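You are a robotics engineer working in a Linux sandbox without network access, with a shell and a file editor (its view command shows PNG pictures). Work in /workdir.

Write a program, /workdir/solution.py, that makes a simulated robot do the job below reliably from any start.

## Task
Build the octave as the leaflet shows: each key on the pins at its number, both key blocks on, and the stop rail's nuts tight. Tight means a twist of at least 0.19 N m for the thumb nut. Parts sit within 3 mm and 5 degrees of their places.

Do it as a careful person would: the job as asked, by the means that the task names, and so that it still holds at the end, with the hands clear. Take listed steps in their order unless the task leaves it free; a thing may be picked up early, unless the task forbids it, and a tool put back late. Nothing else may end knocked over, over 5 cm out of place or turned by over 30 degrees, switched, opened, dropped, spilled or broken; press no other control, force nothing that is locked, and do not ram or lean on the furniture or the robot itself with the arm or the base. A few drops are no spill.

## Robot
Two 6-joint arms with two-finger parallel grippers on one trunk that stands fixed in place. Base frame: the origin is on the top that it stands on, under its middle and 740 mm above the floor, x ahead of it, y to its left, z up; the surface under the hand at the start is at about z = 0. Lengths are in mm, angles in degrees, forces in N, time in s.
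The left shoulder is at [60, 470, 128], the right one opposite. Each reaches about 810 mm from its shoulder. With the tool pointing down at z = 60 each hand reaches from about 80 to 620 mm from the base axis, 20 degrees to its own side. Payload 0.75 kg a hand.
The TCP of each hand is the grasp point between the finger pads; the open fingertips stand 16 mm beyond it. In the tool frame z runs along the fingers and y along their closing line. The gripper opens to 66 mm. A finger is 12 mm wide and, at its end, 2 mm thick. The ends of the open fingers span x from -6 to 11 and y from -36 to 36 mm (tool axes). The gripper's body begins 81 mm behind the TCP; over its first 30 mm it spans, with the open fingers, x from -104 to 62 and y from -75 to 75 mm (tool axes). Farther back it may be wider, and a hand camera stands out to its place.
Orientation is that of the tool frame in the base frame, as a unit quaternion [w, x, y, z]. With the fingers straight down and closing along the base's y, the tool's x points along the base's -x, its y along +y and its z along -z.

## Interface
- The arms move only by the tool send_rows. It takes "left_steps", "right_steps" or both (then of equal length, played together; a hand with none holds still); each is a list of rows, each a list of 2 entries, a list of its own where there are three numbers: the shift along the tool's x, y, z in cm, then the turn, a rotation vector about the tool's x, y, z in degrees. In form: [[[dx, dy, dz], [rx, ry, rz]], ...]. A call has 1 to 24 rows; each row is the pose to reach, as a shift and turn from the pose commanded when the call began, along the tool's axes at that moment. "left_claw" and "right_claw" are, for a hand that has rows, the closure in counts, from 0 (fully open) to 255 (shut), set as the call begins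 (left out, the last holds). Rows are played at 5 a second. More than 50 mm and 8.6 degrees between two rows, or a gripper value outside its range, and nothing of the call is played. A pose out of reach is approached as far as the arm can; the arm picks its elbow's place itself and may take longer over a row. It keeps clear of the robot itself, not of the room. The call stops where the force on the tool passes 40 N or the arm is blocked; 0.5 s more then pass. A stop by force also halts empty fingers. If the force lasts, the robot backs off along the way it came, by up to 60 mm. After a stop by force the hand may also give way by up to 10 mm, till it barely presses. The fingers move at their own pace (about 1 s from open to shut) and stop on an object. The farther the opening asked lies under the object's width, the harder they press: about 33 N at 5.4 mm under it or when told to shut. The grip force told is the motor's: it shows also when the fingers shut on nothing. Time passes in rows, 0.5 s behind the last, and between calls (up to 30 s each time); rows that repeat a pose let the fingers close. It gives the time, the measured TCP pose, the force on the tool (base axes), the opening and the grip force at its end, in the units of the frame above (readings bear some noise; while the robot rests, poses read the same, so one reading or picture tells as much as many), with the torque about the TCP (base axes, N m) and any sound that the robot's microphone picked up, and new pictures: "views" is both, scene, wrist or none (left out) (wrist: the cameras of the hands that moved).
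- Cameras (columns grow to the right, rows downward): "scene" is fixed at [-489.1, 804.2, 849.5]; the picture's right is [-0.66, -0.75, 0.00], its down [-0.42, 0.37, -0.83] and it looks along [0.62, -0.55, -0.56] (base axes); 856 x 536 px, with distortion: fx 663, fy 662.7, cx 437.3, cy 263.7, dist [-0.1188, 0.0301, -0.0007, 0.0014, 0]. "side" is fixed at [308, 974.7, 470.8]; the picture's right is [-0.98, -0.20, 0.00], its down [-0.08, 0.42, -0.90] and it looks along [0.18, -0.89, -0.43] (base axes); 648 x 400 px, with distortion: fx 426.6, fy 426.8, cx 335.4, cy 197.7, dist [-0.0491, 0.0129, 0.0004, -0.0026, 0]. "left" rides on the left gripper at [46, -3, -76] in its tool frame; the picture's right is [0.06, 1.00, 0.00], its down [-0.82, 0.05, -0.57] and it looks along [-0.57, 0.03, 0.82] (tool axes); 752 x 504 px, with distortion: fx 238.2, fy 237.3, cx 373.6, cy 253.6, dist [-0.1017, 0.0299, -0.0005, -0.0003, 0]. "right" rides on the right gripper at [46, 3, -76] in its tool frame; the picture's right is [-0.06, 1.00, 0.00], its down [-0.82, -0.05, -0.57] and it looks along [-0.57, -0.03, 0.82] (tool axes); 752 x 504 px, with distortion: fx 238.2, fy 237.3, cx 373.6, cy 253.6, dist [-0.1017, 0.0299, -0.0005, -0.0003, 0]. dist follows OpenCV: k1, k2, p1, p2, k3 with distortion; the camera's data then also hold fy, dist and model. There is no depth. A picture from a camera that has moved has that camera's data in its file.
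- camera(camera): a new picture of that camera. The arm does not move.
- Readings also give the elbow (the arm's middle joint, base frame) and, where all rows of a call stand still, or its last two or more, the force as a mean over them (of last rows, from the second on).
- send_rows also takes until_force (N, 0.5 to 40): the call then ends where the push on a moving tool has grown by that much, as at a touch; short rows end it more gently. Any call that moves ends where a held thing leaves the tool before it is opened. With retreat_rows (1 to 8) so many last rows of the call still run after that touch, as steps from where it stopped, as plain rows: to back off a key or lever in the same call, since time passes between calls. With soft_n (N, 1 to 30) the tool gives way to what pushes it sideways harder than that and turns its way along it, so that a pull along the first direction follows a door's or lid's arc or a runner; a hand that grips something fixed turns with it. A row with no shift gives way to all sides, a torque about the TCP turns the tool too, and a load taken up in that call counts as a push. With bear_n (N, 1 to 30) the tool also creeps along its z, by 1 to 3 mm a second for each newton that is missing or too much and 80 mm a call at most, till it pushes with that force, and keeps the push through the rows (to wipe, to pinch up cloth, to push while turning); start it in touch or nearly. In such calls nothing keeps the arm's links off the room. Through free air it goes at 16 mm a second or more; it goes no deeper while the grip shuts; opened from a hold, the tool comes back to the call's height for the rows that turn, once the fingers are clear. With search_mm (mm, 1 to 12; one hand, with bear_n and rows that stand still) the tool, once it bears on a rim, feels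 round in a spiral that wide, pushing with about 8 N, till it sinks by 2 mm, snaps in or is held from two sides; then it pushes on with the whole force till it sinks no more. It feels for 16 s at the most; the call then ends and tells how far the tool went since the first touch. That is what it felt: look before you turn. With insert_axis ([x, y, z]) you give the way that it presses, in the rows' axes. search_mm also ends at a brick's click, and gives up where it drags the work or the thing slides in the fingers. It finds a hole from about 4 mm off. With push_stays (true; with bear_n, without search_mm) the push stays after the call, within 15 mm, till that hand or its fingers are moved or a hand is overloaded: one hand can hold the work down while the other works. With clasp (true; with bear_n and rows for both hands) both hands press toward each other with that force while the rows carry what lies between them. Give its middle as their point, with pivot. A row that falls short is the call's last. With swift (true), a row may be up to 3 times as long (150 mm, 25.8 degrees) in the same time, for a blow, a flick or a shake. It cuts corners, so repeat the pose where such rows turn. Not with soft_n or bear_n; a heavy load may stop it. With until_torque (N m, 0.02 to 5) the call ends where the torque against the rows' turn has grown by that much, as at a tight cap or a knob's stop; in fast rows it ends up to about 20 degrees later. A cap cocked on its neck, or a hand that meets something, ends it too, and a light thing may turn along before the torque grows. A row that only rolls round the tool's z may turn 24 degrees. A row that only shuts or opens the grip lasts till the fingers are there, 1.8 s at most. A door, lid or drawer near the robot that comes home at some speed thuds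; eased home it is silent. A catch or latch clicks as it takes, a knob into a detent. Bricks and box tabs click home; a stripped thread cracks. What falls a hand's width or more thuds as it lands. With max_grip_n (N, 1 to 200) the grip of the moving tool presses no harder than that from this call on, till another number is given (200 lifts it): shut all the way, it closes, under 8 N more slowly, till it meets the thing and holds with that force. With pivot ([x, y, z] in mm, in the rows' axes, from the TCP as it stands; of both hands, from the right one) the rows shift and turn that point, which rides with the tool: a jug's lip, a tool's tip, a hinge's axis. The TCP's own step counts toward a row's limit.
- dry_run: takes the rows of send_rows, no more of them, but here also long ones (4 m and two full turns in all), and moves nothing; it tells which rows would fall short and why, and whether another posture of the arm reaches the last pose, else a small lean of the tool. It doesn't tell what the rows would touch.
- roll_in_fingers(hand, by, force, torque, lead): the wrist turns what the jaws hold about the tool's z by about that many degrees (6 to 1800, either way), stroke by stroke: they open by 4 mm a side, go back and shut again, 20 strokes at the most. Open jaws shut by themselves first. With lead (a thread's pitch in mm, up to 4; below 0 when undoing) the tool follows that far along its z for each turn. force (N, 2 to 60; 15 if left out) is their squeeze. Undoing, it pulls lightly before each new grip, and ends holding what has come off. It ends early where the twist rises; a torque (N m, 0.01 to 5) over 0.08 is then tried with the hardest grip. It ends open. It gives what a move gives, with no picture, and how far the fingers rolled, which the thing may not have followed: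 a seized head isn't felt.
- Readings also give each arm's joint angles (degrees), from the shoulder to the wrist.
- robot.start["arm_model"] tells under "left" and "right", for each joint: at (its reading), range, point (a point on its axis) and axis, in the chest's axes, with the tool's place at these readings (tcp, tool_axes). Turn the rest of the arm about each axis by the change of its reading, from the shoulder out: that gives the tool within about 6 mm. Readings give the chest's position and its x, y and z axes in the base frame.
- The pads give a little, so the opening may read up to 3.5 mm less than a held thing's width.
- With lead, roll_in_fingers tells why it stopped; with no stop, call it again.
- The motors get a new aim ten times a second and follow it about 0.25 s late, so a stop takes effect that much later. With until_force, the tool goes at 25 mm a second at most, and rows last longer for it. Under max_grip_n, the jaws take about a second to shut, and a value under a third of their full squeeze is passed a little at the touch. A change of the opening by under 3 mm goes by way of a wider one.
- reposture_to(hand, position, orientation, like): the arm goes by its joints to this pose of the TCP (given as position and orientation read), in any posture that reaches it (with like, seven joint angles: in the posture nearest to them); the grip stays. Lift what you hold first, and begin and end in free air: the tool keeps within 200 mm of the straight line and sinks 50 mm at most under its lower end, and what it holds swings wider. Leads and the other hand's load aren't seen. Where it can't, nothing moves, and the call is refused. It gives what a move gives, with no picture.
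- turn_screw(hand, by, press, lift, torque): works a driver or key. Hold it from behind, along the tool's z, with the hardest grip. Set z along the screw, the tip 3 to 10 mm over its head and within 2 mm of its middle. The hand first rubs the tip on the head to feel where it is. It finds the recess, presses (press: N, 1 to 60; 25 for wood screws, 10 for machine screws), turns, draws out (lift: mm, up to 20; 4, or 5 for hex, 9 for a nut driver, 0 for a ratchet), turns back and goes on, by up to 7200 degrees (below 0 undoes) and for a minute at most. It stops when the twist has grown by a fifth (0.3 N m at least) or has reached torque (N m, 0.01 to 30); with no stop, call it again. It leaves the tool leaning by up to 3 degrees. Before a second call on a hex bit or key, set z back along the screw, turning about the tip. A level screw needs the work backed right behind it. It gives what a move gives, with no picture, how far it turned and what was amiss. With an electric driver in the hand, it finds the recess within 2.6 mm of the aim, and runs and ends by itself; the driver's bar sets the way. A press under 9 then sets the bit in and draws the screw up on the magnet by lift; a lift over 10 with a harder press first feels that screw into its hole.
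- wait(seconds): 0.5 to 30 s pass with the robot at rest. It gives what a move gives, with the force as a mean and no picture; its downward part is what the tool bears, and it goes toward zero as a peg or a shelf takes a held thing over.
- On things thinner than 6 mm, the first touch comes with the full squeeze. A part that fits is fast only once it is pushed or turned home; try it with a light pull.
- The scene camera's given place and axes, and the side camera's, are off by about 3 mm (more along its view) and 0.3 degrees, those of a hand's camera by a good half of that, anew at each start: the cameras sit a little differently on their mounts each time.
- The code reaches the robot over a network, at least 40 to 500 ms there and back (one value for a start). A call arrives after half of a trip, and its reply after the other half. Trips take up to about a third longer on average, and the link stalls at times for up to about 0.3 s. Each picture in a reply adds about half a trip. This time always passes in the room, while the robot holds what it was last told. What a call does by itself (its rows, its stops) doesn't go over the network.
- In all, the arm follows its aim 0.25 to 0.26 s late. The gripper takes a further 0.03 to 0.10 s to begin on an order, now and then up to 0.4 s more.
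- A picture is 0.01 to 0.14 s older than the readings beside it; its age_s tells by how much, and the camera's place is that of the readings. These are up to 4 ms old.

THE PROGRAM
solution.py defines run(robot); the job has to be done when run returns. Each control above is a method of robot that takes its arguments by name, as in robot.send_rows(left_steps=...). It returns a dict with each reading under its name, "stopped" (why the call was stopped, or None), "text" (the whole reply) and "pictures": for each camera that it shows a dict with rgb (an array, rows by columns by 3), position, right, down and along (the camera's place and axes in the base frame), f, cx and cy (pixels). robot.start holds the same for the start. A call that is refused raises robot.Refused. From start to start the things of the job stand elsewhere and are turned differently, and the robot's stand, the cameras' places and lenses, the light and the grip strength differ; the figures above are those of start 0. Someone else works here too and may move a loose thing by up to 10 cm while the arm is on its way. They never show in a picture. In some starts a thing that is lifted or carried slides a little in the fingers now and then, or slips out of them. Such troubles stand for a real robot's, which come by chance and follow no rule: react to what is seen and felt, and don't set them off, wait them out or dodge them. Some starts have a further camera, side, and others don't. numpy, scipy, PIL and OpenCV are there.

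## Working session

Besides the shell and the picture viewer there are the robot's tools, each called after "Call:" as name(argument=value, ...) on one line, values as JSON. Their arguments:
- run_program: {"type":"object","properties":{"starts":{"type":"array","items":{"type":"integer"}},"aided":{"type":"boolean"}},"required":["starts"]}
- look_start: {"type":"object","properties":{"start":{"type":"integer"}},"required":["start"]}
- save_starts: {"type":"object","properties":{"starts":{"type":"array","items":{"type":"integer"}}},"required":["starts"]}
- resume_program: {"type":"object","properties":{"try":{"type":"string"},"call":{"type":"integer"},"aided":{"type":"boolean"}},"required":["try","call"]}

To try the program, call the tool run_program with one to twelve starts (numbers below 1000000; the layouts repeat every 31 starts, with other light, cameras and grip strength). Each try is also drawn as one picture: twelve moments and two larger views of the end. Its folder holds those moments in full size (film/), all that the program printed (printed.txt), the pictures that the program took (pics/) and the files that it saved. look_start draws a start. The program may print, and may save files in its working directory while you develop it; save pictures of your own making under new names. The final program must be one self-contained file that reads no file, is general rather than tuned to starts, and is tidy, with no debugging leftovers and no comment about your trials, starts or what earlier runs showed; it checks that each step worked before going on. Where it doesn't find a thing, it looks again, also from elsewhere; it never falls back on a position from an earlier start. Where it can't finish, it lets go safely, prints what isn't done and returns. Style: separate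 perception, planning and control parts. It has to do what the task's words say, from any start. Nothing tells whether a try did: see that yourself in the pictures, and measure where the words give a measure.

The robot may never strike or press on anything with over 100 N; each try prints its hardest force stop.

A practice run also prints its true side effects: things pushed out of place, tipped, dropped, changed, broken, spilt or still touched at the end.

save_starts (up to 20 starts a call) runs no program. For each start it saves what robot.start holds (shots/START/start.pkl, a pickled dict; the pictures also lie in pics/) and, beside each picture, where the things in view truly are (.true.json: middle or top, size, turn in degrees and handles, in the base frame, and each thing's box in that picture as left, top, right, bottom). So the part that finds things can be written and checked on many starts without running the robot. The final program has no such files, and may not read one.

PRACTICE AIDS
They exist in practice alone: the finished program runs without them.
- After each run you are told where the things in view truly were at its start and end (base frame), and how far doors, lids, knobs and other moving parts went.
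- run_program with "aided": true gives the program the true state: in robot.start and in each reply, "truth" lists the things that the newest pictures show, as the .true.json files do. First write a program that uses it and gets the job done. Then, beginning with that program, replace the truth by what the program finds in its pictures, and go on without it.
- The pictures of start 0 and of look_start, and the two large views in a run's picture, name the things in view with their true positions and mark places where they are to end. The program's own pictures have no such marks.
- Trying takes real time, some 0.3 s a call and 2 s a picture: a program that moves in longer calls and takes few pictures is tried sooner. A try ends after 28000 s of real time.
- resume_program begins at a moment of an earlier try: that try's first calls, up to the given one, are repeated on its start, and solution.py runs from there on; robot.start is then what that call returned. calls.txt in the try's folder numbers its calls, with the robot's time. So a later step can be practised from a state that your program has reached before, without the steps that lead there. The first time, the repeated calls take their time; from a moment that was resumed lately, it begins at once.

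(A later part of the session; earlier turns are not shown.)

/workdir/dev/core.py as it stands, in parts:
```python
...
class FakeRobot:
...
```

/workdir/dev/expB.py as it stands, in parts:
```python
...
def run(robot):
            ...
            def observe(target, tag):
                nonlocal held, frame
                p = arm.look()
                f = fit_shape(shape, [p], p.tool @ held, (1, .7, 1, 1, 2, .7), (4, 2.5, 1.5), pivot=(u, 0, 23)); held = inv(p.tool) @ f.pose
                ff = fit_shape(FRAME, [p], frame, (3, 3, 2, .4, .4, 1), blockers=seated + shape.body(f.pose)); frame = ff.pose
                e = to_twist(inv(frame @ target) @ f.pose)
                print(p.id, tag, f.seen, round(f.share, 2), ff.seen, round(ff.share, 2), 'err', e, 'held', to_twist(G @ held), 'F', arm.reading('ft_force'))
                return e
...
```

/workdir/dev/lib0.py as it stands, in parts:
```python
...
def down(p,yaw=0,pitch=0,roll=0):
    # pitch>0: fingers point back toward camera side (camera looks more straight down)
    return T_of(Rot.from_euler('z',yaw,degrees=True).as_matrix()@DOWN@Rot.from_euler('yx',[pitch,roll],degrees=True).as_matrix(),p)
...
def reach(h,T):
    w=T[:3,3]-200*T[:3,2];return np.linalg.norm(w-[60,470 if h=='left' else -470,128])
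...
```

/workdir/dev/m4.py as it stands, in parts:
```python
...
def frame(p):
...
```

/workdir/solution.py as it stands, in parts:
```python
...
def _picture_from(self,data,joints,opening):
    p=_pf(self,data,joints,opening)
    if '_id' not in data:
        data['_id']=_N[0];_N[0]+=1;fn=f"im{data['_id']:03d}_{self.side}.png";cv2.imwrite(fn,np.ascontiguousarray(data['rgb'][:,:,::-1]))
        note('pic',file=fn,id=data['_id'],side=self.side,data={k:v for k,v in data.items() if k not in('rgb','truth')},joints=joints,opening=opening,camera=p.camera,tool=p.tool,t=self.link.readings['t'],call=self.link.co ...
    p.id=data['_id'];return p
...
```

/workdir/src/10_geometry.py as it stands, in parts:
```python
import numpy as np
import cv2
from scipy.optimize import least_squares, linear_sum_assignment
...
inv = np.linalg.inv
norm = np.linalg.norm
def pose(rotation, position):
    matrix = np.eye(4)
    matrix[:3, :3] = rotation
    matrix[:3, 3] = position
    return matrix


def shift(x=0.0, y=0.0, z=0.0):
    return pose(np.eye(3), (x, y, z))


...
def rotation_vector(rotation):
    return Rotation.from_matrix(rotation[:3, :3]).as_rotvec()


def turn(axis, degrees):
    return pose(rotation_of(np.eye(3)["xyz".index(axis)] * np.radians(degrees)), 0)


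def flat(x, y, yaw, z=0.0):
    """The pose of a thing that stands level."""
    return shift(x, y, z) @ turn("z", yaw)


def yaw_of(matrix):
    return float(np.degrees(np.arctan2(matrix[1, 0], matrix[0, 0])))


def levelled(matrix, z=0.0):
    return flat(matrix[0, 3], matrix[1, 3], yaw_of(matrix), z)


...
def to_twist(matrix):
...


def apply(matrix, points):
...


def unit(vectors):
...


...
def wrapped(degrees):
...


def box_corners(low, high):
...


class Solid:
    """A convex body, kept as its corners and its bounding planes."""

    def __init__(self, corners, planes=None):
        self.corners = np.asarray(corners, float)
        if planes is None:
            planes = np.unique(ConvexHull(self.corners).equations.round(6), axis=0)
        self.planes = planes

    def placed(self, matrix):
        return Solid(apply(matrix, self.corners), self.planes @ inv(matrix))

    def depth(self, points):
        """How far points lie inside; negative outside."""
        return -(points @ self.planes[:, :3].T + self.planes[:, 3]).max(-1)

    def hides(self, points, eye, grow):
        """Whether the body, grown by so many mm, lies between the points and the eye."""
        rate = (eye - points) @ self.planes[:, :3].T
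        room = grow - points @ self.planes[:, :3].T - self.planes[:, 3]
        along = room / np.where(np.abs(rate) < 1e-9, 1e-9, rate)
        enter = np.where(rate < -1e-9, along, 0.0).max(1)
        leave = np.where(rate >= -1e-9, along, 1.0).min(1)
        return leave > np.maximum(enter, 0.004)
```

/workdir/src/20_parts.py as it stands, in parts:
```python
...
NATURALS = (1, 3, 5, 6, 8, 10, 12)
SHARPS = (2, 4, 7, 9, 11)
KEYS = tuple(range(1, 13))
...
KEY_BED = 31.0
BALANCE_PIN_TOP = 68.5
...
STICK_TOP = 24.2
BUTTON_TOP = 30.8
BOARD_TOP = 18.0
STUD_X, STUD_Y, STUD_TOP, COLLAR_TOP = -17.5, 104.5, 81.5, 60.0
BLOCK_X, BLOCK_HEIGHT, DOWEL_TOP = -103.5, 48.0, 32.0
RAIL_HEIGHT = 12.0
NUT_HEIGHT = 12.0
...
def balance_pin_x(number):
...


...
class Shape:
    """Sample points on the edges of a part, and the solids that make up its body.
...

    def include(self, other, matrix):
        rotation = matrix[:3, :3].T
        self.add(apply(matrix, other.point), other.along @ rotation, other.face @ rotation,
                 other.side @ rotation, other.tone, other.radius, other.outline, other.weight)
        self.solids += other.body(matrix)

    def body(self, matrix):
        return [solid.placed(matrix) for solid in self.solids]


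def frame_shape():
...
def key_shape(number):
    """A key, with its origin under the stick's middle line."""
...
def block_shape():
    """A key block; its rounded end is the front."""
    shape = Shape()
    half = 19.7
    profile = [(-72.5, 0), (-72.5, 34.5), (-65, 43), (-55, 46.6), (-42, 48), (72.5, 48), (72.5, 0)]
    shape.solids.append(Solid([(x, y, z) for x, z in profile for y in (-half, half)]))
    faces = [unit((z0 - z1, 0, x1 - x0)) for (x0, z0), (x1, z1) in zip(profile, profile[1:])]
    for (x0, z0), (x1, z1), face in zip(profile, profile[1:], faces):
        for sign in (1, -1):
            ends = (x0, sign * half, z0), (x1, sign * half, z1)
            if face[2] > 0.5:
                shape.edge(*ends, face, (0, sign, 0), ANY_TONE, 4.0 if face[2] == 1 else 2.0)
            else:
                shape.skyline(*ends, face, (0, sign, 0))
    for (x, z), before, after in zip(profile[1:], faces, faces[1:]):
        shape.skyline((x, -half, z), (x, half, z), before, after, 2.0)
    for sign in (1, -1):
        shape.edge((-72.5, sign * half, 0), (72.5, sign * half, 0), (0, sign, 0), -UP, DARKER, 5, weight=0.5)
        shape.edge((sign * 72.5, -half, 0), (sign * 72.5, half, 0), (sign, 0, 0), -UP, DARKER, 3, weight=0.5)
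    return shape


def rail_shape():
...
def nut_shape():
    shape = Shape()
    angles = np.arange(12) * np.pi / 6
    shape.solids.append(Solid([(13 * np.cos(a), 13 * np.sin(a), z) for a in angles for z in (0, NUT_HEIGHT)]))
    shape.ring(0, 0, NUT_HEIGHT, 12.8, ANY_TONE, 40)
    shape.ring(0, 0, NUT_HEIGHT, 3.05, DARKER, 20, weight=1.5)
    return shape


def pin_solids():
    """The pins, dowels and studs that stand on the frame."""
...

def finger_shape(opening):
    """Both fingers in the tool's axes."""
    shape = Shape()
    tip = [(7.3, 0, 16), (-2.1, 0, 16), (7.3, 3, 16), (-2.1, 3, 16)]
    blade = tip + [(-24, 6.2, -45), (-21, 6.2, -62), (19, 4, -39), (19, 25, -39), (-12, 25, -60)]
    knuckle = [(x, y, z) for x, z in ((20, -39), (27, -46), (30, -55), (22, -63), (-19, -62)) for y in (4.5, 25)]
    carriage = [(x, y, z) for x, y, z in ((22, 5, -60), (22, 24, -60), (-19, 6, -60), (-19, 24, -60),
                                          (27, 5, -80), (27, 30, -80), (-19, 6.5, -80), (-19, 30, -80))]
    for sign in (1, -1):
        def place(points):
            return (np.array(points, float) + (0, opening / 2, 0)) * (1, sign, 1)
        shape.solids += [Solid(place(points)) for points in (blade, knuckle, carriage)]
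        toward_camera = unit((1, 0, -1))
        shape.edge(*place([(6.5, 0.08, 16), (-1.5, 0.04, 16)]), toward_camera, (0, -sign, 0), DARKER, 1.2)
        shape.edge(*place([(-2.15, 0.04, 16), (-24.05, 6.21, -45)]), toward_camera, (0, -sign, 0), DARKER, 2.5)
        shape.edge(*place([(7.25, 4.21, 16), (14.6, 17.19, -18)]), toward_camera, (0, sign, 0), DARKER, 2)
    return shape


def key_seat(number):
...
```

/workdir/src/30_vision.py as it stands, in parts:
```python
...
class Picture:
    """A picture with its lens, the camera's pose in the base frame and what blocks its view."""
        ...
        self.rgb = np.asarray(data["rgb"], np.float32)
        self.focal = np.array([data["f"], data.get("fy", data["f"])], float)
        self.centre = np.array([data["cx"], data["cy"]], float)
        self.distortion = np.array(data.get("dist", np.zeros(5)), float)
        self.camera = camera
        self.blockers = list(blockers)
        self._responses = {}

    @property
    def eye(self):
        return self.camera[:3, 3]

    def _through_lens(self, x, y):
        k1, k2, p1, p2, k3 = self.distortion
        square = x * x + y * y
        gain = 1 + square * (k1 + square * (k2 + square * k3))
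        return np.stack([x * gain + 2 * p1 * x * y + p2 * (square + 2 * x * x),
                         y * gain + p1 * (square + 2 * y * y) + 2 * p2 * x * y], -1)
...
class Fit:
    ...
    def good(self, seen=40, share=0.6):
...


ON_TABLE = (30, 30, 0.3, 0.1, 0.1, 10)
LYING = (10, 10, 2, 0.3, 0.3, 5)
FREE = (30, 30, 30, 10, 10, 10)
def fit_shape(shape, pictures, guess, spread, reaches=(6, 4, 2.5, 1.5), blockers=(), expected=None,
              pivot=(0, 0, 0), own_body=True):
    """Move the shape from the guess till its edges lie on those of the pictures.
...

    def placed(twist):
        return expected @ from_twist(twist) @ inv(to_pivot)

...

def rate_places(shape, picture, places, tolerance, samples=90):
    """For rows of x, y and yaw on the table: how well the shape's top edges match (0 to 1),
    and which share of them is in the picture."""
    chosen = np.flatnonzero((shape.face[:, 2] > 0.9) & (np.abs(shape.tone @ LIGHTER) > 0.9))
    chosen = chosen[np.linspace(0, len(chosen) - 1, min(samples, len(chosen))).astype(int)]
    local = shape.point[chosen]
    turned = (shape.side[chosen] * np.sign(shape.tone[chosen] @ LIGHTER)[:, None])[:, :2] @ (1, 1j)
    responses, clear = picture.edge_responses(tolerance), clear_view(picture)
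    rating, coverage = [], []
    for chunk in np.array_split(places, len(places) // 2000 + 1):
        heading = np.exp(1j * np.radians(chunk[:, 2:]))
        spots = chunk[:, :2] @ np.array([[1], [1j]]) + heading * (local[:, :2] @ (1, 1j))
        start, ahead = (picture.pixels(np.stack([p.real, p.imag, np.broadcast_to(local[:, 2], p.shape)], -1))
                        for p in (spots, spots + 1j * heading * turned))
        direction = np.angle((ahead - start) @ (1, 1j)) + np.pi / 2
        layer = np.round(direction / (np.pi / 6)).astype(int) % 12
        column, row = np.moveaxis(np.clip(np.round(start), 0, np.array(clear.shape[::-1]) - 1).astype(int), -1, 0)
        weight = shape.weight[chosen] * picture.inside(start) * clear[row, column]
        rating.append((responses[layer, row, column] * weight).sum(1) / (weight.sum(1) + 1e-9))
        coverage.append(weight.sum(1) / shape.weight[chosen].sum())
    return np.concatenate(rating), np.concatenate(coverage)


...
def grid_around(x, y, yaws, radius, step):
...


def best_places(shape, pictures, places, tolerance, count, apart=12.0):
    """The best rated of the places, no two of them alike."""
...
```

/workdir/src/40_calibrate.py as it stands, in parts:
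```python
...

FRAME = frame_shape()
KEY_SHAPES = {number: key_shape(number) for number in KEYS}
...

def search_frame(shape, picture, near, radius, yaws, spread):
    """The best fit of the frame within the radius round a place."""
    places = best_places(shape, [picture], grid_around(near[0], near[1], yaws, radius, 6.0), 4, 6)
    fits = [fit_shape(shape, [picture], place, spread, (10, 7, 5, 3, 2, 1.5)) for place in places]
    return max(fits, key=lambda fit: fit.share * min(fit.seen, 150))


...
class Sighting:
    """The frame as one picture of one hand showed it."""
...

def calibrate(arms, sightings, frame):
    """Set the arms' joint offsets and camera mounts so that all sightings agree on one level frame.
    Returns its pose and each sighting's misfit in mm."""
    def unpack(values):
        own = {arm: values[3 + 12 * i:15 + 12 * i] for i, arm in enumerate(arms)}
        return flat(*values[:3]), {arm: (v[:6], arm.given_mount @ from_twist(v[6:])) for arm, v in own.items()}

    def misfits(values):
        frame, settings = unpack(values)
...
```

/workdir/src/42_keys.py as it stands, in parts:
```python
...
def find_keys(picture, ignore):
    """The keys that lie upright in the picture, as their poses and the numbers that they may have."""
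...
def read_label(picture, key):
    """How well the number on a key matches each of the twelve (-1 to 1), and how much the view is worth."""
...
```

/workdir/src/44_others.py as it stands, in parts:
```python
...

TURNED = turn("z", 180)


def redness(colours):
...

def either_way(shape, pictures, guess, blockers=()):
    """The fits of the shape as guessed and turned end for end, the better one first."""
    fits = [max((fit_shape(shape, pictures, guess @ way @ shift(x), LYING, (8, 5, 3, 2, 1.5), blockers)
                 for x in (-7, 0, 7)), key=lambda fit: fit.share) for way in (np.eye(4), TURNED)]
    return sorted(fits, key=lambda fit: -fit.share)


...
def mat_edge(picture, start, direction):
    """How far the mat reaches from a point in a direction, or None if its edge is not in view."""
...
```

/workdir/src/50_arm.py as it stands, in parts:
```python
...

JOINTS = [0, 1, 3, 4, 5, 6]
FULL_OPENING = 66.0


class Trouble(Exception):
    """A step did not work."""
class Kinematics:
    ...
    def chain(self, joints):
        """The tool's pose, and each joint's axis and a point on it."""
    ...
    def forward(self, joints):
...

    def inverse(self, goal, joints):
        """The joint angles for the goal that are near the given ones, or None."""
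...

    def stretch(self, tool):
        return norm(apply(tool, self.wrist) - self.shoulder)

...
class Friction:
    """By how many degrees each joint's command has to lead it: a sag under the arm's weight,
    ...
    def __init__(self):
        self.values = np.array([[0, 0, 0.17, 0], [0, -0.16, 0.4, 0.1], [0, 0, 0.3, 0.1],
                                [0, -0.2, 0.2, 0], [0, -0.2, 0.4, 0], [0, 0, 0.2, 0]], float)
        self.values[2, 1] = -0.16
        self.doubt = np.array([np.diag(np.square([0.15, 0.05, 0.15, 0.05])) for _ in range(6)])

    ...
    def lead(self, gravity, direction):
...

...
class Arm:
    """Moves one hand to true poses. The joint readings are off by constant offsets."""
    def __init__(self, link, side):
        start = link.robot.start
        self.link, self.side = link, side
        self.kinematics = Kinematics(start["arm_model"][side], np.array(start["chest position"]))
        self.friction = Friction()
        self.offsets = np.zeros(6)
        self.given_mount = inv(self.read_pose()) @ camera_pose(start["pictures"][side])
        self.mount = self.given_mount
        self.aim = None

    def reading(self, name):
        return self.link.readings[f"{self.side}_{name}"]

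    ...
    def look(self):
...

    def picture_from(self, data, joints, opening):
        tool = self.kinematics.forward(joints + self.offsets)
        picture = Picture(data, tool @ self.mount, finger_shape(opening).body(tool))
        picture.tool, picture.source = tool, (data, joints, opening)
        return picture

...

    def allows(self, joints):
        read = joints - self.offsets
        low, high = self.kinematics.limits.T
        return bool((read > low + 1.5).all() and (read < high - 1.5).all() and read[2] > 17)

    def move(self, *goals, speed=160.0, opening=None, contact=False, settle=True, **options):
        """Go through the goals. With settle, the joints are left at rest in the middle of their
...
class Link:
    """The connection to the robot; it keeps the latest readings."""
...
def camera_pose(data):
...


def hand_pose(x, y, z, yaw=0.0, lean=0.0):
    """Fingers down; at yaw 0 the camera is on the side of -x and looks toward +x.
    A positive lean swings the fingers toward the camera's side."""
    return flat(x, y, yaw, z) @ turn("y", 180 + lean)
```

View /workdir/v/a.png

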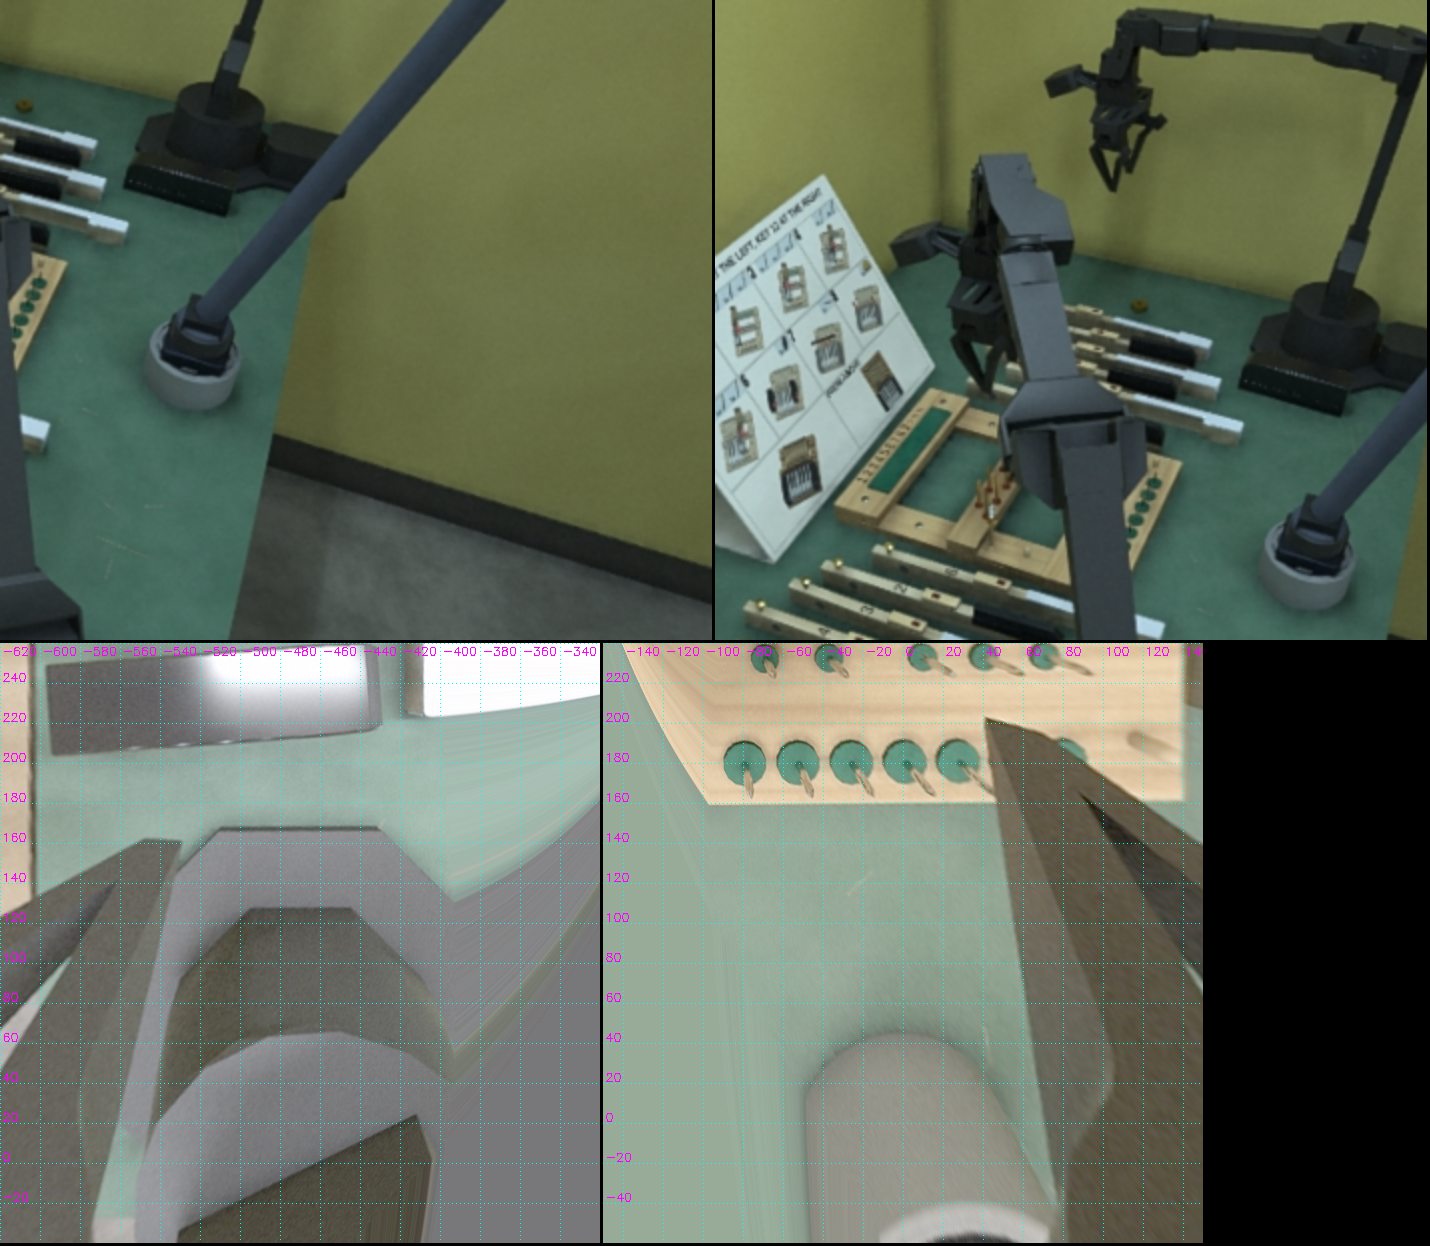

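```bash
cd /workdir; python3 - <<'EOF'
s=open('src/10_geometry.py').read()
s=s.replace("import numpy as np\n","from functools import lru_cache\n\nimport numpy as np\n",1)
s=s.replace('''class Solid:
    """A convex''','''def prism_corners(x, y, radius, z0, z1, count=8):
    angles = (np.arange(count) + 0.5) * 2 * np.pi / count
    return np.array([(x + radius * np.cos(a), y + radius * np.sin(a), z) for a in angles for z in (z0, z1)])


class Solid:
    """A convex''')
s=s.replace("        self.planes = planes\n","        self.planes = planes\n        self.low, self.high = self.corners.min(0), self.corners.max(0)\n")
s=s.replace('''    def hides(self, points, eye, grow):''','''    def gap_to(self, other):
        """How far the other body at least stays outside one of this body's planes."""
        return (other.corners @ self.planes[:, :3].T + self.planes[:, 3]).min(0).max()

    def hides(self, points, eye, grow):''')
s=s.rstrip()+'''


def placed(solids, matrix):
    return [solid.placed(matrix) for solid in solids]


def gap(bodies, obstacles, enough):
    """The least distance between two sets of solids, up to enough; negative where they overlap."""
    least = enough
    lows, highs = np.array([o.low for o in obstacles]), np.array([o.high for o in obstacles])
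    for body in bodies:
        rough = np.maximum(lows - body.high, body.low - highs).max(1)
        for i in np.flatnonzero(rough < least):
            least = min(least, max(rough[i], body.gap_to(obstacles[i]), obstacles[i].gap_to(body)))
    return least


'''
open('src/10_geometry.py','w').write(s)

s=open('src/20_parts.py').read()
s=s.replace("return [solid.placed(matrix) for solid in self.solids]","return placed(self.solids, matrix)")
s=s.replace("half = 19.7","half = 19.5")
s=s.replace('''    angles = np.arange(12) * np.pi / 6
    shape.solids.append(Solid([(13 * np.cos(a), 13 * np.sin(a), z) for a in angles for z in (0, NUT_HEIGHT)]))
''','''    shape.solids.append(Solid(prism_corners(0, 0, 13, 0, NUT_HEIGHT, 12)))
''')
s=s.replace("def finger_shape(opening):","@lru_cache(maxsize=None)\ndef finger_shape(opening):")
s=s.replace('''def include(self, other, matrix):''','''def include(self, other, matrix, weight=1.0):''').replace("other.outline, other.weight)","other.outline, weight * other.weight)")
s=s.rstrip()+'''


FRAME, PINS = frame_shape(), pin_solids()
KEY_SHAPES = {number: key_shape(number) for number in KEYS}
BLOCK, RAIL, NUT = block_shape(), rail_shape(), nut_shape()
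HAND_BODY = [Solid(box_corners(low, high)) for low, high in (
    ((-104, -75, -111), (62, 75, -81)), ((25, -25, -110), (80, 25, -63)),
    ((-122, -35, -170), (-30, 35, -105)), ((-45, -45, -240), (45, 45, -111)))]
TURNED = turn("z", 180)


def hand_pose(x, y, z, yaw=0.0, lean=0.0):
    """Fingers down; at yaw 0 the camera is on the side of -x and looks toward +x.
    A positive lean swings the fingers toward the camera's side."""
    return flat(x, y, yaw, z) @ turn("y", 180 + lean)


def grip_pose(x, z, yaw, lean, tilt=0.0, centred=False):
    """The tool's pose on a part with the fingertips at x and z; centred puts the tool's axis there."""
    return shift(x, 0, z) @ turn("x", tilt) @ hand_pose(0, 0, 0, yaw, lean) @ shift(0 if centred else -2.5, 0, -16)


class Part:
    """A loose part.

    seats are the poses on the frame in which it is right, entry the height over them at which it
    meets its pins, and play the misalignment allowed there (x and y in mm, yaw in degrees).
    grips are tool poses on the part, each with a cost; fetch_grips serve only to bring it nearer.
    """

    def __init__(self, name, shape, side, width, seats, entry, play, grips, fetch_grips=()):
        self.name, self.shape, self.side, self.width = name, shape, side, width
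        self.seats, self.entry, self.play = seats, entry, np.array(play)
        self.grips = sorted(grips, key=lambda pair: pair[0])
        self.fetch_grips = sorted([*grips, *fetch_grips], key=lambda pair: pair[0])
        self.number = None
        self.pose = None
        self.last_seen = None
        self.seat = None

    def seen_at(self, placement):
        self.pose = self.last_seen = placement


def key_part(number):
    spots = [(x, BUTTON_TOP) for x in (-3, 3, 9, 15, 21, 27)] + [(44, STICK_TOP)]
    spots += [(-45, 26.6), (-70, 26.6)] if number in NATURALS else []
    attitudes = [(abs(lean - 8) / 12, 180, lean) for lean in (-20, -10, 0, 8, 15, 21, 26, 30, 34)]
    attitudes += [(1 + abs(lean - 5) / 8, 0, lean) for lean in (-32, -26, -20, -13, -5, 5, 15)]
    grips = [(cost + abs(x - 12) / 25, grip_pose(x, top - 8 + abs(lean) / 25, yaw, lean))
             for x, top in spots for cost, yaw, lean in attitudes]
    part = Part(f"key {number}", KEY_SHAPES[number], "left" if number <= 6 else "right", 13,
                [key_seat(number)], BALANCE_PIN_TOP - KEY_BED, (0.8, 0.65, 0.18), grips)
    part.number = number
    return part


def block_part(side, sign):
    grips = [(abs(x) / 15 + abs(lean) / 12, grip_pose(x, BLOCK_HEIGHT - 10, yaw, lean))
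             for x in (0, -12, 12, -24, 24) for yaw in (0, 180) for lean in (0, -10, 10, -20, 20, -30, 30)]
    return Part(f"{side} key block", BLOCK, side, 40, [shift(BLOCK_X, sign * STUD_Y, BOARD_TOP)],
                DOWEL_TOP - BOARD_TOP, (0.9, 0.7, 0.4), grips)


def rail_part():
    grips = [(abs(x) / 40 + abs(lean - 12) / 12, grip_pose(x, 5, yaw, lean))
             for x in (0, -25, 25, -47, 47, -70, 70) for yaw in (0, 180) for lean in (-30, -20, -10, 0, 12, 22, 32)]
    tilted = [(4 + abs(x) / 40 + abs(lean) / 12 + abs(tilt) / 5, grip_pose(x, 6.5, yaw, lean, tilt))
              for x in (0, -50, 50) for yaw in (0, 180) for lean in (-20, 0, 20) for tilt in (-20, -15, -9, 9, 15, 20)]
    seats = [flat(STUD_X, 0, yaw, COLLAR_TOP) for yaw in (90, -90)]
    return Part("stop rail", RAIL, "left", 14, seats, STUD_TOP - COLLAR_TOP, (0.5, 0.4, 0.12), grips, tilted)


def nut_part(side, sign):
    def grips(leans):
        return [(abs(lean) / 10, grip_pose(0, 3 + abs(lean) / 12, yaw, lean, centred=True))
                for lean in leans for yaw in range(0, 360, 30)]
    seats = [flat(STUD_X, sign * STUD_Y, yaw, COLLAR_TOP + RAIL_HEIGHT) for yaw in range(0, 360, 30)]
    return Part(f"{side} thumb nut", NUT, "right", 26, seats, STUD_TOP - COLLAR_TOP - RAIL_HEIGHT,
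                (0.5, 0.5, 180), grips([0]), grips([10, 20, 30, -20]))


def parts_in_order():
    sides = (("left", 1), ("right", -1))
    return [*map(key_part, KEYS), *(block_part(*side) for side in sides), rail_part(),
            *(nut_part(*side) for side in sides[::-1])]


'''
open('src/20_parts.py','w').write(s)

s=open('src/30_vision.py').read()
s=s.replace("def placed(twist):","def posed(twist):").replace("placed(twist","posed(twist")
s=s.replace('''    @property
    def eye(self):''','''    def behind(self, solids):
        """The same picture with these solids blocking the view too."""
        other = copy(self)
        other.blockers, other._responses = self.blockers + list(solids), {}
        return other

    @property
    def eye(self):''')
open('src/30_vision.py','w').write(s)
s=open('src/10_geometry.py').read().replace("from functools","from copy import copy\nfrom functools");open('src/10_geometry.py','w').write(s)

s=open('src/40_calibrate.py').read()
a=s.index("FRAME = frame_shape()");b=s.index("def search_frame")
s=s[:a]+"\n"+s[b:];open('src/40_calibrate.py','w').write(s)
s=open('src/44_others.py').read().replace('TURNED = turn("z", 180)\n\n','')
s=s.replace("guess @ way @ shift(x), LYING,","guess @ way @ shift(x), STANDING,").rstrip()+"\n\n\n"
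open('src/44_others.py','w').write(s)
s=open('src/30_vision.py').read().replace("LYING = (","STANDING = (10, 10, 0.4, 0.15, 0.15, 5)\nLYING = (");open('src/30_vision.py','w').write(s)
s=open('src/42_keys.py').read().rstrip()+"\n\n\n";open('src/42_keys.py','w').write(s)

s=open('src/50_arm.py').read()
s=s[:s.index("def hand_pose")]
s=s.replace('''    def stretch(self, tool):''','''    def solve(self, goal):
        """The joint angles for the goal with the elbow up and the wrist not flipped, or None."""
        def heading(point):
            return np.degrees(np.arctan2(*(point - self.shoulder)[1::-1]))
        swing = wrapped(heading(apply(goal, self.wrist)) - heading(self.points[4]))
        joints = np.array([self.home[0] + swing * np.sign(self.axes[0, 2]), 10, 80, 0, 90, 0])
        tool, axes, _ = self.chain(joints)
        joints[5] = rotation_vector(goal @ inv(tool)) @ axes[5] * 180 / np.pi
        joints = self.inverse(goal, joints)
        return None if joints is None else wrapped(joints)

    def stretch(self, tool):''')
s=s.replace("JOINTS = [0, 1, 3, 4, 5, 6]\n","JOINTS = [0, 1, 3, 4, 5, 6]\nSTRETCH_LIMIT = 594.0\n")
s=s.replace('''    def allows(self, joints):
        read = joints - self.offsets
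        low, high = self.kinematics.limits.T
        return bool((read > low + 1.5).all() and (read < high - 1.5).all() and read[2] > 17)
''','''    def allows(self, joints, margin=1.5):
        read = joints - self.offsets
        low, high = self.kinematics.limits.T
        return bool((read > low + margin).all() and (read < high - margin).all() and read[2] > 14)

    def reaches(self, goal, lift=0.0):
        """Whether the hand gets to the goal, and straight up from it, with room for corrections."""
        if self.kinematics.stretch(shift(z=lift) @ goal) > STRETCH_LIMIT:
            return False
        joints = self.kinematics.solve(goal)
        return joints is not None and self.allows(joints, 4.0)

    def pulled_in(self, goal):
        """The goal, drawn level toward the shoulder as far as needed to be within reach."""
        out = apply(goal, self.kinematics.wrist) - self.kinematics.shoulder
        excess = norm(out[:2]) - np.sqrt((STRETCH_LIMIT - 2) ** 2 - out[2] ** 2)
        return shift(*(-unit(out[:2]) * max(0.0, excess))) @ goal
''')
s=s.replace("finger_shape(opening).body(tool)","finger_shape(round(opening)).body(tool)")
s=s.replace("""        self.values = np.array([[0, 0, 0.17, 0], [0, -0.16, 0.4, 0.1], [0, 0, 0.3, 0.1],
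                                [0, -0.2, 0.2, 0], [0, -0.2, 0.4, 0], [0, 0, 0.2, 0]], float)
        self.values[2, 1] = -0.16
""","""        self.values = np.array([[0, 0, 0.16, 0], [-0.07, -0.175, 0.45, 0.1], [0.08, -0.13, 0.21, 0.065],
                                [0, -0.2, 0.12, 0], [0.03, -0.2, 0.22, 0], [0, 0, 0.17, 0]])
""")
s=s.replace("        self.aim = None\n\n    def reading","        self.aim = None\n        self.outward = 1 if side == \"left\" else -1\n\n    def reading")
open('src/50_arm.py','w').write(s)
EOF
cat > src/46_scene.py <<'EOF'
# ----------------------------------------------------------------------------
# Perception: what is known of the scene
# ----------------------------------------------------------------------------

NEARBY = (4, 4, 2, 0.4, 0.4, 1.5)
IN_HAND = (3, 0.7, 2, 1.2, 5, 0.8)


class Load:
    """A part in a hand, with its pose in the tool's axes."""

    def __init__(self, arm, part, in_hand):
        self.arm, self.part, self.in_hand = arm, part, in_hand

    def tool_for(self, placement):
        return placement @ inv(self.in_hand)


class Scene:
    """The frame, the parts and the walls, kept up to date from pictures."""

    def __init__(self, shoulders):
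        self.parts = parts_in_order()
        self.frame = None
        self.assembly = FRAME
        self.right_wall, self.back_wall = -590.0, 740.0
        self.mat_edges = {"right": [], "back": []}
        self.robot = [Solid(prism_corners(20, 0, 55, 0, 900))]
        for x, y, _ in shoulders:
            self.robot += [Solid(prism_corners(x, y, radius, 0, top)) for radius, top in ((112, 20), (74, 82), (52, 175))]

    def loose(self):
        return [part for part in self.parts if part.seat is None]

    def missing(self):
        return [part for part in self.loose() if part.pose is None]

    def set_seat(self, part, seat):
        """Note that the part sits on the frame or, with None, that it does not."""
        part.seat, part.pose = seat, None
        self.assembly = Shape()
        self.assembly.include(FRAME, np.eye(4))
        for other in self.parts:
            if other.seat is not None:
                self.assembly.include(other.shape, other.seat, 0.5 if other.number else 0.1)

    def things(self, but=None):
        """The solids of the frame with all that is on it, and of the loose parts."""
        lying = [solid for part in self.loose() if part is not but and part.pose is not None
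                 for solid in part.shape.body(part.pose)]
        return self.assembly.body(self.frame) + lying

    def obstacles(self, but=None):
        return self.things(but) + placed(PINS, self.frame) + self.robot

    def surroundings(self):
        """The walls, and the room behind the frame that the leaflet stands in."""
        leaflet = [(x + 0.25 * z, y, z) for x in (190, 400) for y in (-270, 270) for z in (0, 320)]
        return [Solid(leaflet).placed(flat(*self.frame[:2, 3], 0)),
                Solid(box_corners((-300, -900, 0), (1000, self.right_wall, 900))),
                Solid(box_corners((self.back_wall, -900, 0), (1000, 900, 900)))]

    def find_frame(self, picture, blockers=()):
        """Update the frame's pose; returns whether the picture shows it."""
        fit = fit_shape(self.assembly, [picture], self.frame, NEARBY, blockers=blockers, expected=levelled(self.frame))
        if not fit.good(60, 0.62):
            yaws = yaw_of(self.frame) + np.arange(-24, 25, 3.0)
            fit = search_frame(self.assembly, picture.behind(blockers), self.frame[:2, 3], 114, yaws, NEARBY)
        if fit.good(60, 0.62):
            self.frame = fit.pose
        return fit.good(60, 0.62)

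    def track(self, part, picture):
        """Refine the pose of a loose part; returns whether it is where it was."""
        spread = STANDING if part.shape is BLOCK else (10, 10, 2, 0.5, 0.5, 5)
        fit = best_fit(part.shape, [picture], [part.pose @ shift(x) for x in (0, -5, 5)], spread,
                       blockers=self.things(but=part))
        found = fit.good(40, sure_share(part))
        if found:
            part.seen_at(fit.pose)
        return found

    def track_load(self, load, picture):
        """Update how the part lies in the hand; returns whether it was seen there."""
        pivot = apply(inv(load.in_hand), (2.5, 0, 16))
        before = picture.tool @ load.in_hand
        for slides, pitches in (((0, -5, 5), (0,)), ((0, -6, 6, -12, 12), (0, -5, 5, -10, 10, -16, 16))):
            guesses = [before @ shift(*pivot) @ shift(x) @ turn("y", pitch) @ shift(*-pivot)
                       for x in slides for pitch in pitches]
            fit = best_fit(load.part.shape, [picture], guesses, IN_HAND, pivot=pivot)
            if fit.good(25, 0.65):
                break
        if fit.good(25, 0.55):
            load.in_hand = inv(picture.tool) @ fit.pose
        return fit.good(25, 0.55)

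    def discover(self, picture):
        """Look in the picture for the parts that are missing."""
        if any(part.number for part in self.missing()):
            for fit, kind in find_keys(picture, self._taken):
                number = self.number_of(picture, fit.pose, kind)
                if number and self.parts[number - 1].seat is None:
                    self.parts[number - 1].seen_at(fit.pose)
        for shape, finder in ((RAIL, find_rails), (NUT, find_nuts), (BLOCK, find_blocks)):
            wanted = [part for part in self.missing() if part.shape is shape]
            for fit in finder(picture.behind(self.things() + self.robot), self._taken) if wanted else ():
                side = "left" if fit.pose[1, 3] > self.frame[1, 3] else "right"
                if wanted and not self._taken(fit.pose[:3, 3]):
                    part = max(wanted, key=lambda part: part.side == side)
                    part.seen_at(fit.pose)
                    wanted.remove(part)
        self._measure_walls(picture)

    @staticmethod
    def number_of(picture, key, kind):
        """The number printed on a key, if the picture shows it beyond doubt."""
        matches, worth = read_label(picture, key)
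        second, best = sorted(kind, key=lambda number: matches[number - 1])[-2:]
        clear = worth > 0.25 and matches[best - 1] > max(0.8, matches[second - 1] + 0.025)
        return best if clear else None

    def _taken(self, spot):
        """Whether something known, or the leaflet, stands at this spot."""
        point = np.array([spot[0], spot[1], 6.0])
        on_frame = (np.abs(apply(inv(self.frame), point)[:2]) < (180, 132)).all()
        return on_frame or any(solid.depth(point) > -5 for solid in self.things() + self.robot + self.surroundings()[:1])

    def _measure_walls(self, picture):
        if picture.eye[1] < -400:
            self.mat_edges["right"].append(mat_edge(picture, (450, -480), (0, -1)))
        self.mat_edges["back"].append(mat_edge(picture, (640, np.sign(picture.eye[1]) * 450), (1, 0)))
        right, back = ([edge for edge in self.mat_edges[name] if edge] for name in ("right", "back"))
        self.right_wall = min(-580.0, -475 - np.median(right)) if right else self.right_wall
        self.back_wall = max(730.0, 635 + np.median(back)) if back else self.back_wall


def sure_share(part):
    """The share of a part's edges that a picture shows when the part is found."""
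    return 0.6 if part.shape is BLOCK else 0.78


EOF
python3 - <<'EOF'
s=open('/workdir/src/30_vision.py').read()
s=s.replace('''def rate_places(''','''def best_fit(shape, pictures, guesses, spread, **options):
    return max((fit_shape(shape, pictures, guess, spread, **options) for guess in guesses),
               key=lambda fit: round(fit.share * 50) * min(fit.seen, 25))


def rate_places(''')
open('/workdir/src/30_vision.py','w').write(s)
EOF
cat > src/48_plan.py <<'EOF'
# ----------------------------------------------------------------------------
# Planning: grips, places to set a part down, and ways through the air
# ----------------------------------------------------------------------------

SAFE_HEIGHT = 100.0
PICK_HOVER = 30.0
PICK_CLEARANCE, RELEASE_CLEARANCE = 14.0, 6.0


class Plan:
    """One move of a part by one arm: to a seat on the frame, or else to a spot on the table."""

    def __init__(self, cost, arm, grip, seat=None, spot=None):
        self.cost, self.arm, self.grip, self.seat, self.spot = cost, arm, grip, seat, spot


def hand_solids(tool, opening):
    return finger_shape(round(opening)).body(tool) + placed(HAND_BODY, tool)


def crowding(tool, opening, obstacles):
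    """A cost that grows as the fingers or the hand's body come near other things."""
    fingers = gap(finger_shape(round(opening)).body(tool), obstacles, 5.0)
    body = gap(placed(HAND_BODY, tool), obstacles, 20.0)
    return 0.1 * (5 - fingers) ** 2 + 0.02 * (20 - body) ** 2


def over_seat(part, seat, height):
    """The part's pose in the frame at a height over its seat. Low down, a key's front is
    dipped, so that it is on its front pin too before the fingers let go."""
    if not part.number or height > 20:
        return shift(z=height) @ seat
    dip = np.clip(np.degrees((height - 3.5) / 155), 0, 2.5)
    return shift(z=height) @ seat @ shift(balance_pin_x(part.number)) @ turn("y", -dip) @ shift(-balance_pin_x(part.number))


def release_height(scene, part, seat, grip):
    """How low over its seat the part can be brought before the opened fingers touch its neighbours."""
    neighbours = scene.assembly.solids + PINS
    fingers = finger_shape(round(part.width + RELEASE_CLEARANCE))
    for height in np.arange(0.0, 20.0):
        if gap(fingers.body(over_seat(part, seat, height) @ grip), neighbours, 1.0) >= 1.0:
            return height
    return 20.0


def pick_options(scene, arm, part, source, grips):
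    """The grips with which the arm can take the part from the source, with their costs."""
    obstacles = scene.obstacles(but=part) + scene.surroundings()
    for cost, grip in grips:
        if arm.reaches(source @ grip, PICK_HOVER):
            yield cost, cost + crowding(source @ grip, part.width + PICK_CLEARANCE, obstacles), grip


def plan_seating(scene, arm, part, source):
    """The best way for this arm to bring the part from the source to its seat, or None."""
    best = None
    for least, cost, grip in pick_options(scene, arm, part, source, part.grips):
        if best and least >= best.cost:
            break
        for seat in part.seats:
            tool = scene.frame @ seat @ grip
            if (best is None or cost < best.cost) and arm.reaches(tool, part.entry + 10):
                total = cost + seating_cost(scene, arm, part, seat, grip)
                if best is None or total < best.cost:
                    best = Plan(total, arm, grip, seat=seat)
    return best


def seating_cost(scene, arm, part, seat, grip):
    if part.shape is NUT:
        return abs(arm.kinematics.solve(scene.frame @ seat @ grip)[5]) / 90
    highest = 11.0 if part.number else 5.0
    height = release_height(scene, part, seat, grip)
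    body = gap(placed(HAND_BODY, seat @ grip), scene.assembly.solids + PINS, 12.0)
    return 0.1 * height + max(0.0, height - highest) + 0.05 * (12 - body) ** 2


def free_spots(scene, part, yaws, near):
    """Poses on the table where the part would lie clear of everything, the nearest first."""
    obstacles = scene.obstacles(but=part) + scene.surroundings()
    spots = [flat(x, y, yaw) for x in range(150, 500, 30) for y in range(-450, 451, 30) for yaw in yaws]
    for spot in sorted(spots, key=lambda spot: norm(spot[:2, 3] - near)):
        on_frame = (np.abs(apply(inv(scene.frame), spot[:3, 3])[:2]) < (174, 126)).all()
        if not on_frame and gap(part.shape.body(spot), obstacles, 25.0) >= 25.0:
            yield spot


def plan_fetch(scene, arms, part):
    """The best way to bring the part to a spot on the table from which it can be seated, or None."""
    seat = scene.frame @ part.seats[0]
    taker = min(arms, key=lambda arm: norm(arm.kinematics.shoulder - seat[:3, 3]))
    taker = next(arm for arm in arms if arm.side == part.side) if part.shape is not NUT else taker
    near = (260, scene.frame[1, 3] + taker.outward * (170 if part.shape is NUT else 260))
    yaws = range(0, 360, 45) if part.shape is NUT else (yaw_of(seat), yaw_of(seat) + 180, yaw_of(seat) + 90)
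    options = [(cost, arm, grip) for arm in arms
               for _, cost, grip in pick_options(scene, arm, part, part.pose, part.fetch_grips)]
    options.sort(key=lambda option: option[0])
    obstacles = scene.obstacles(but=part) + scene.surroundings()
    best = None
    for rank, spot in zip(range(80), free_spots(scene, part, yaws, near)):
        for cost, arm, grip in options:
            if best and cost + 0.02 * rank >= best.cost:
                break
            if arm.reaches(spot @ grip, PICK_HOVER):
                total = cost + 0.02 * rank + crowding(spot @ grip, part.width + PICK_CLEARANCE, obstacles)
                if (best is None or total < best.cost) and plan_seating(scene, taker, part, spot):
                    best = Plan(total, arm, grip, spot=spot)
    return best


def plan_move(scene, arms, part):
    plans = [plan_seating(scene, arm, part, part.pose) for arm in arms]
    direct = min(filter(None, plans), key=lambda plan: plan.cost + 2 * (plan.arm.side != part.side), default=None)
    if direct and direct.cost < 10:
        return direct
    fetch = plan_fetch(scene, arms, part)
    return fetch if fetch and (direct is None or fetch.cost + 6 < direct.cost) else direct


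def plan_way(scene, arm, goal, load=None):
    """Poses that lead the hand to the goal: up, across over everything on the table, and down.
    Wide turns are made where there is room for them."""
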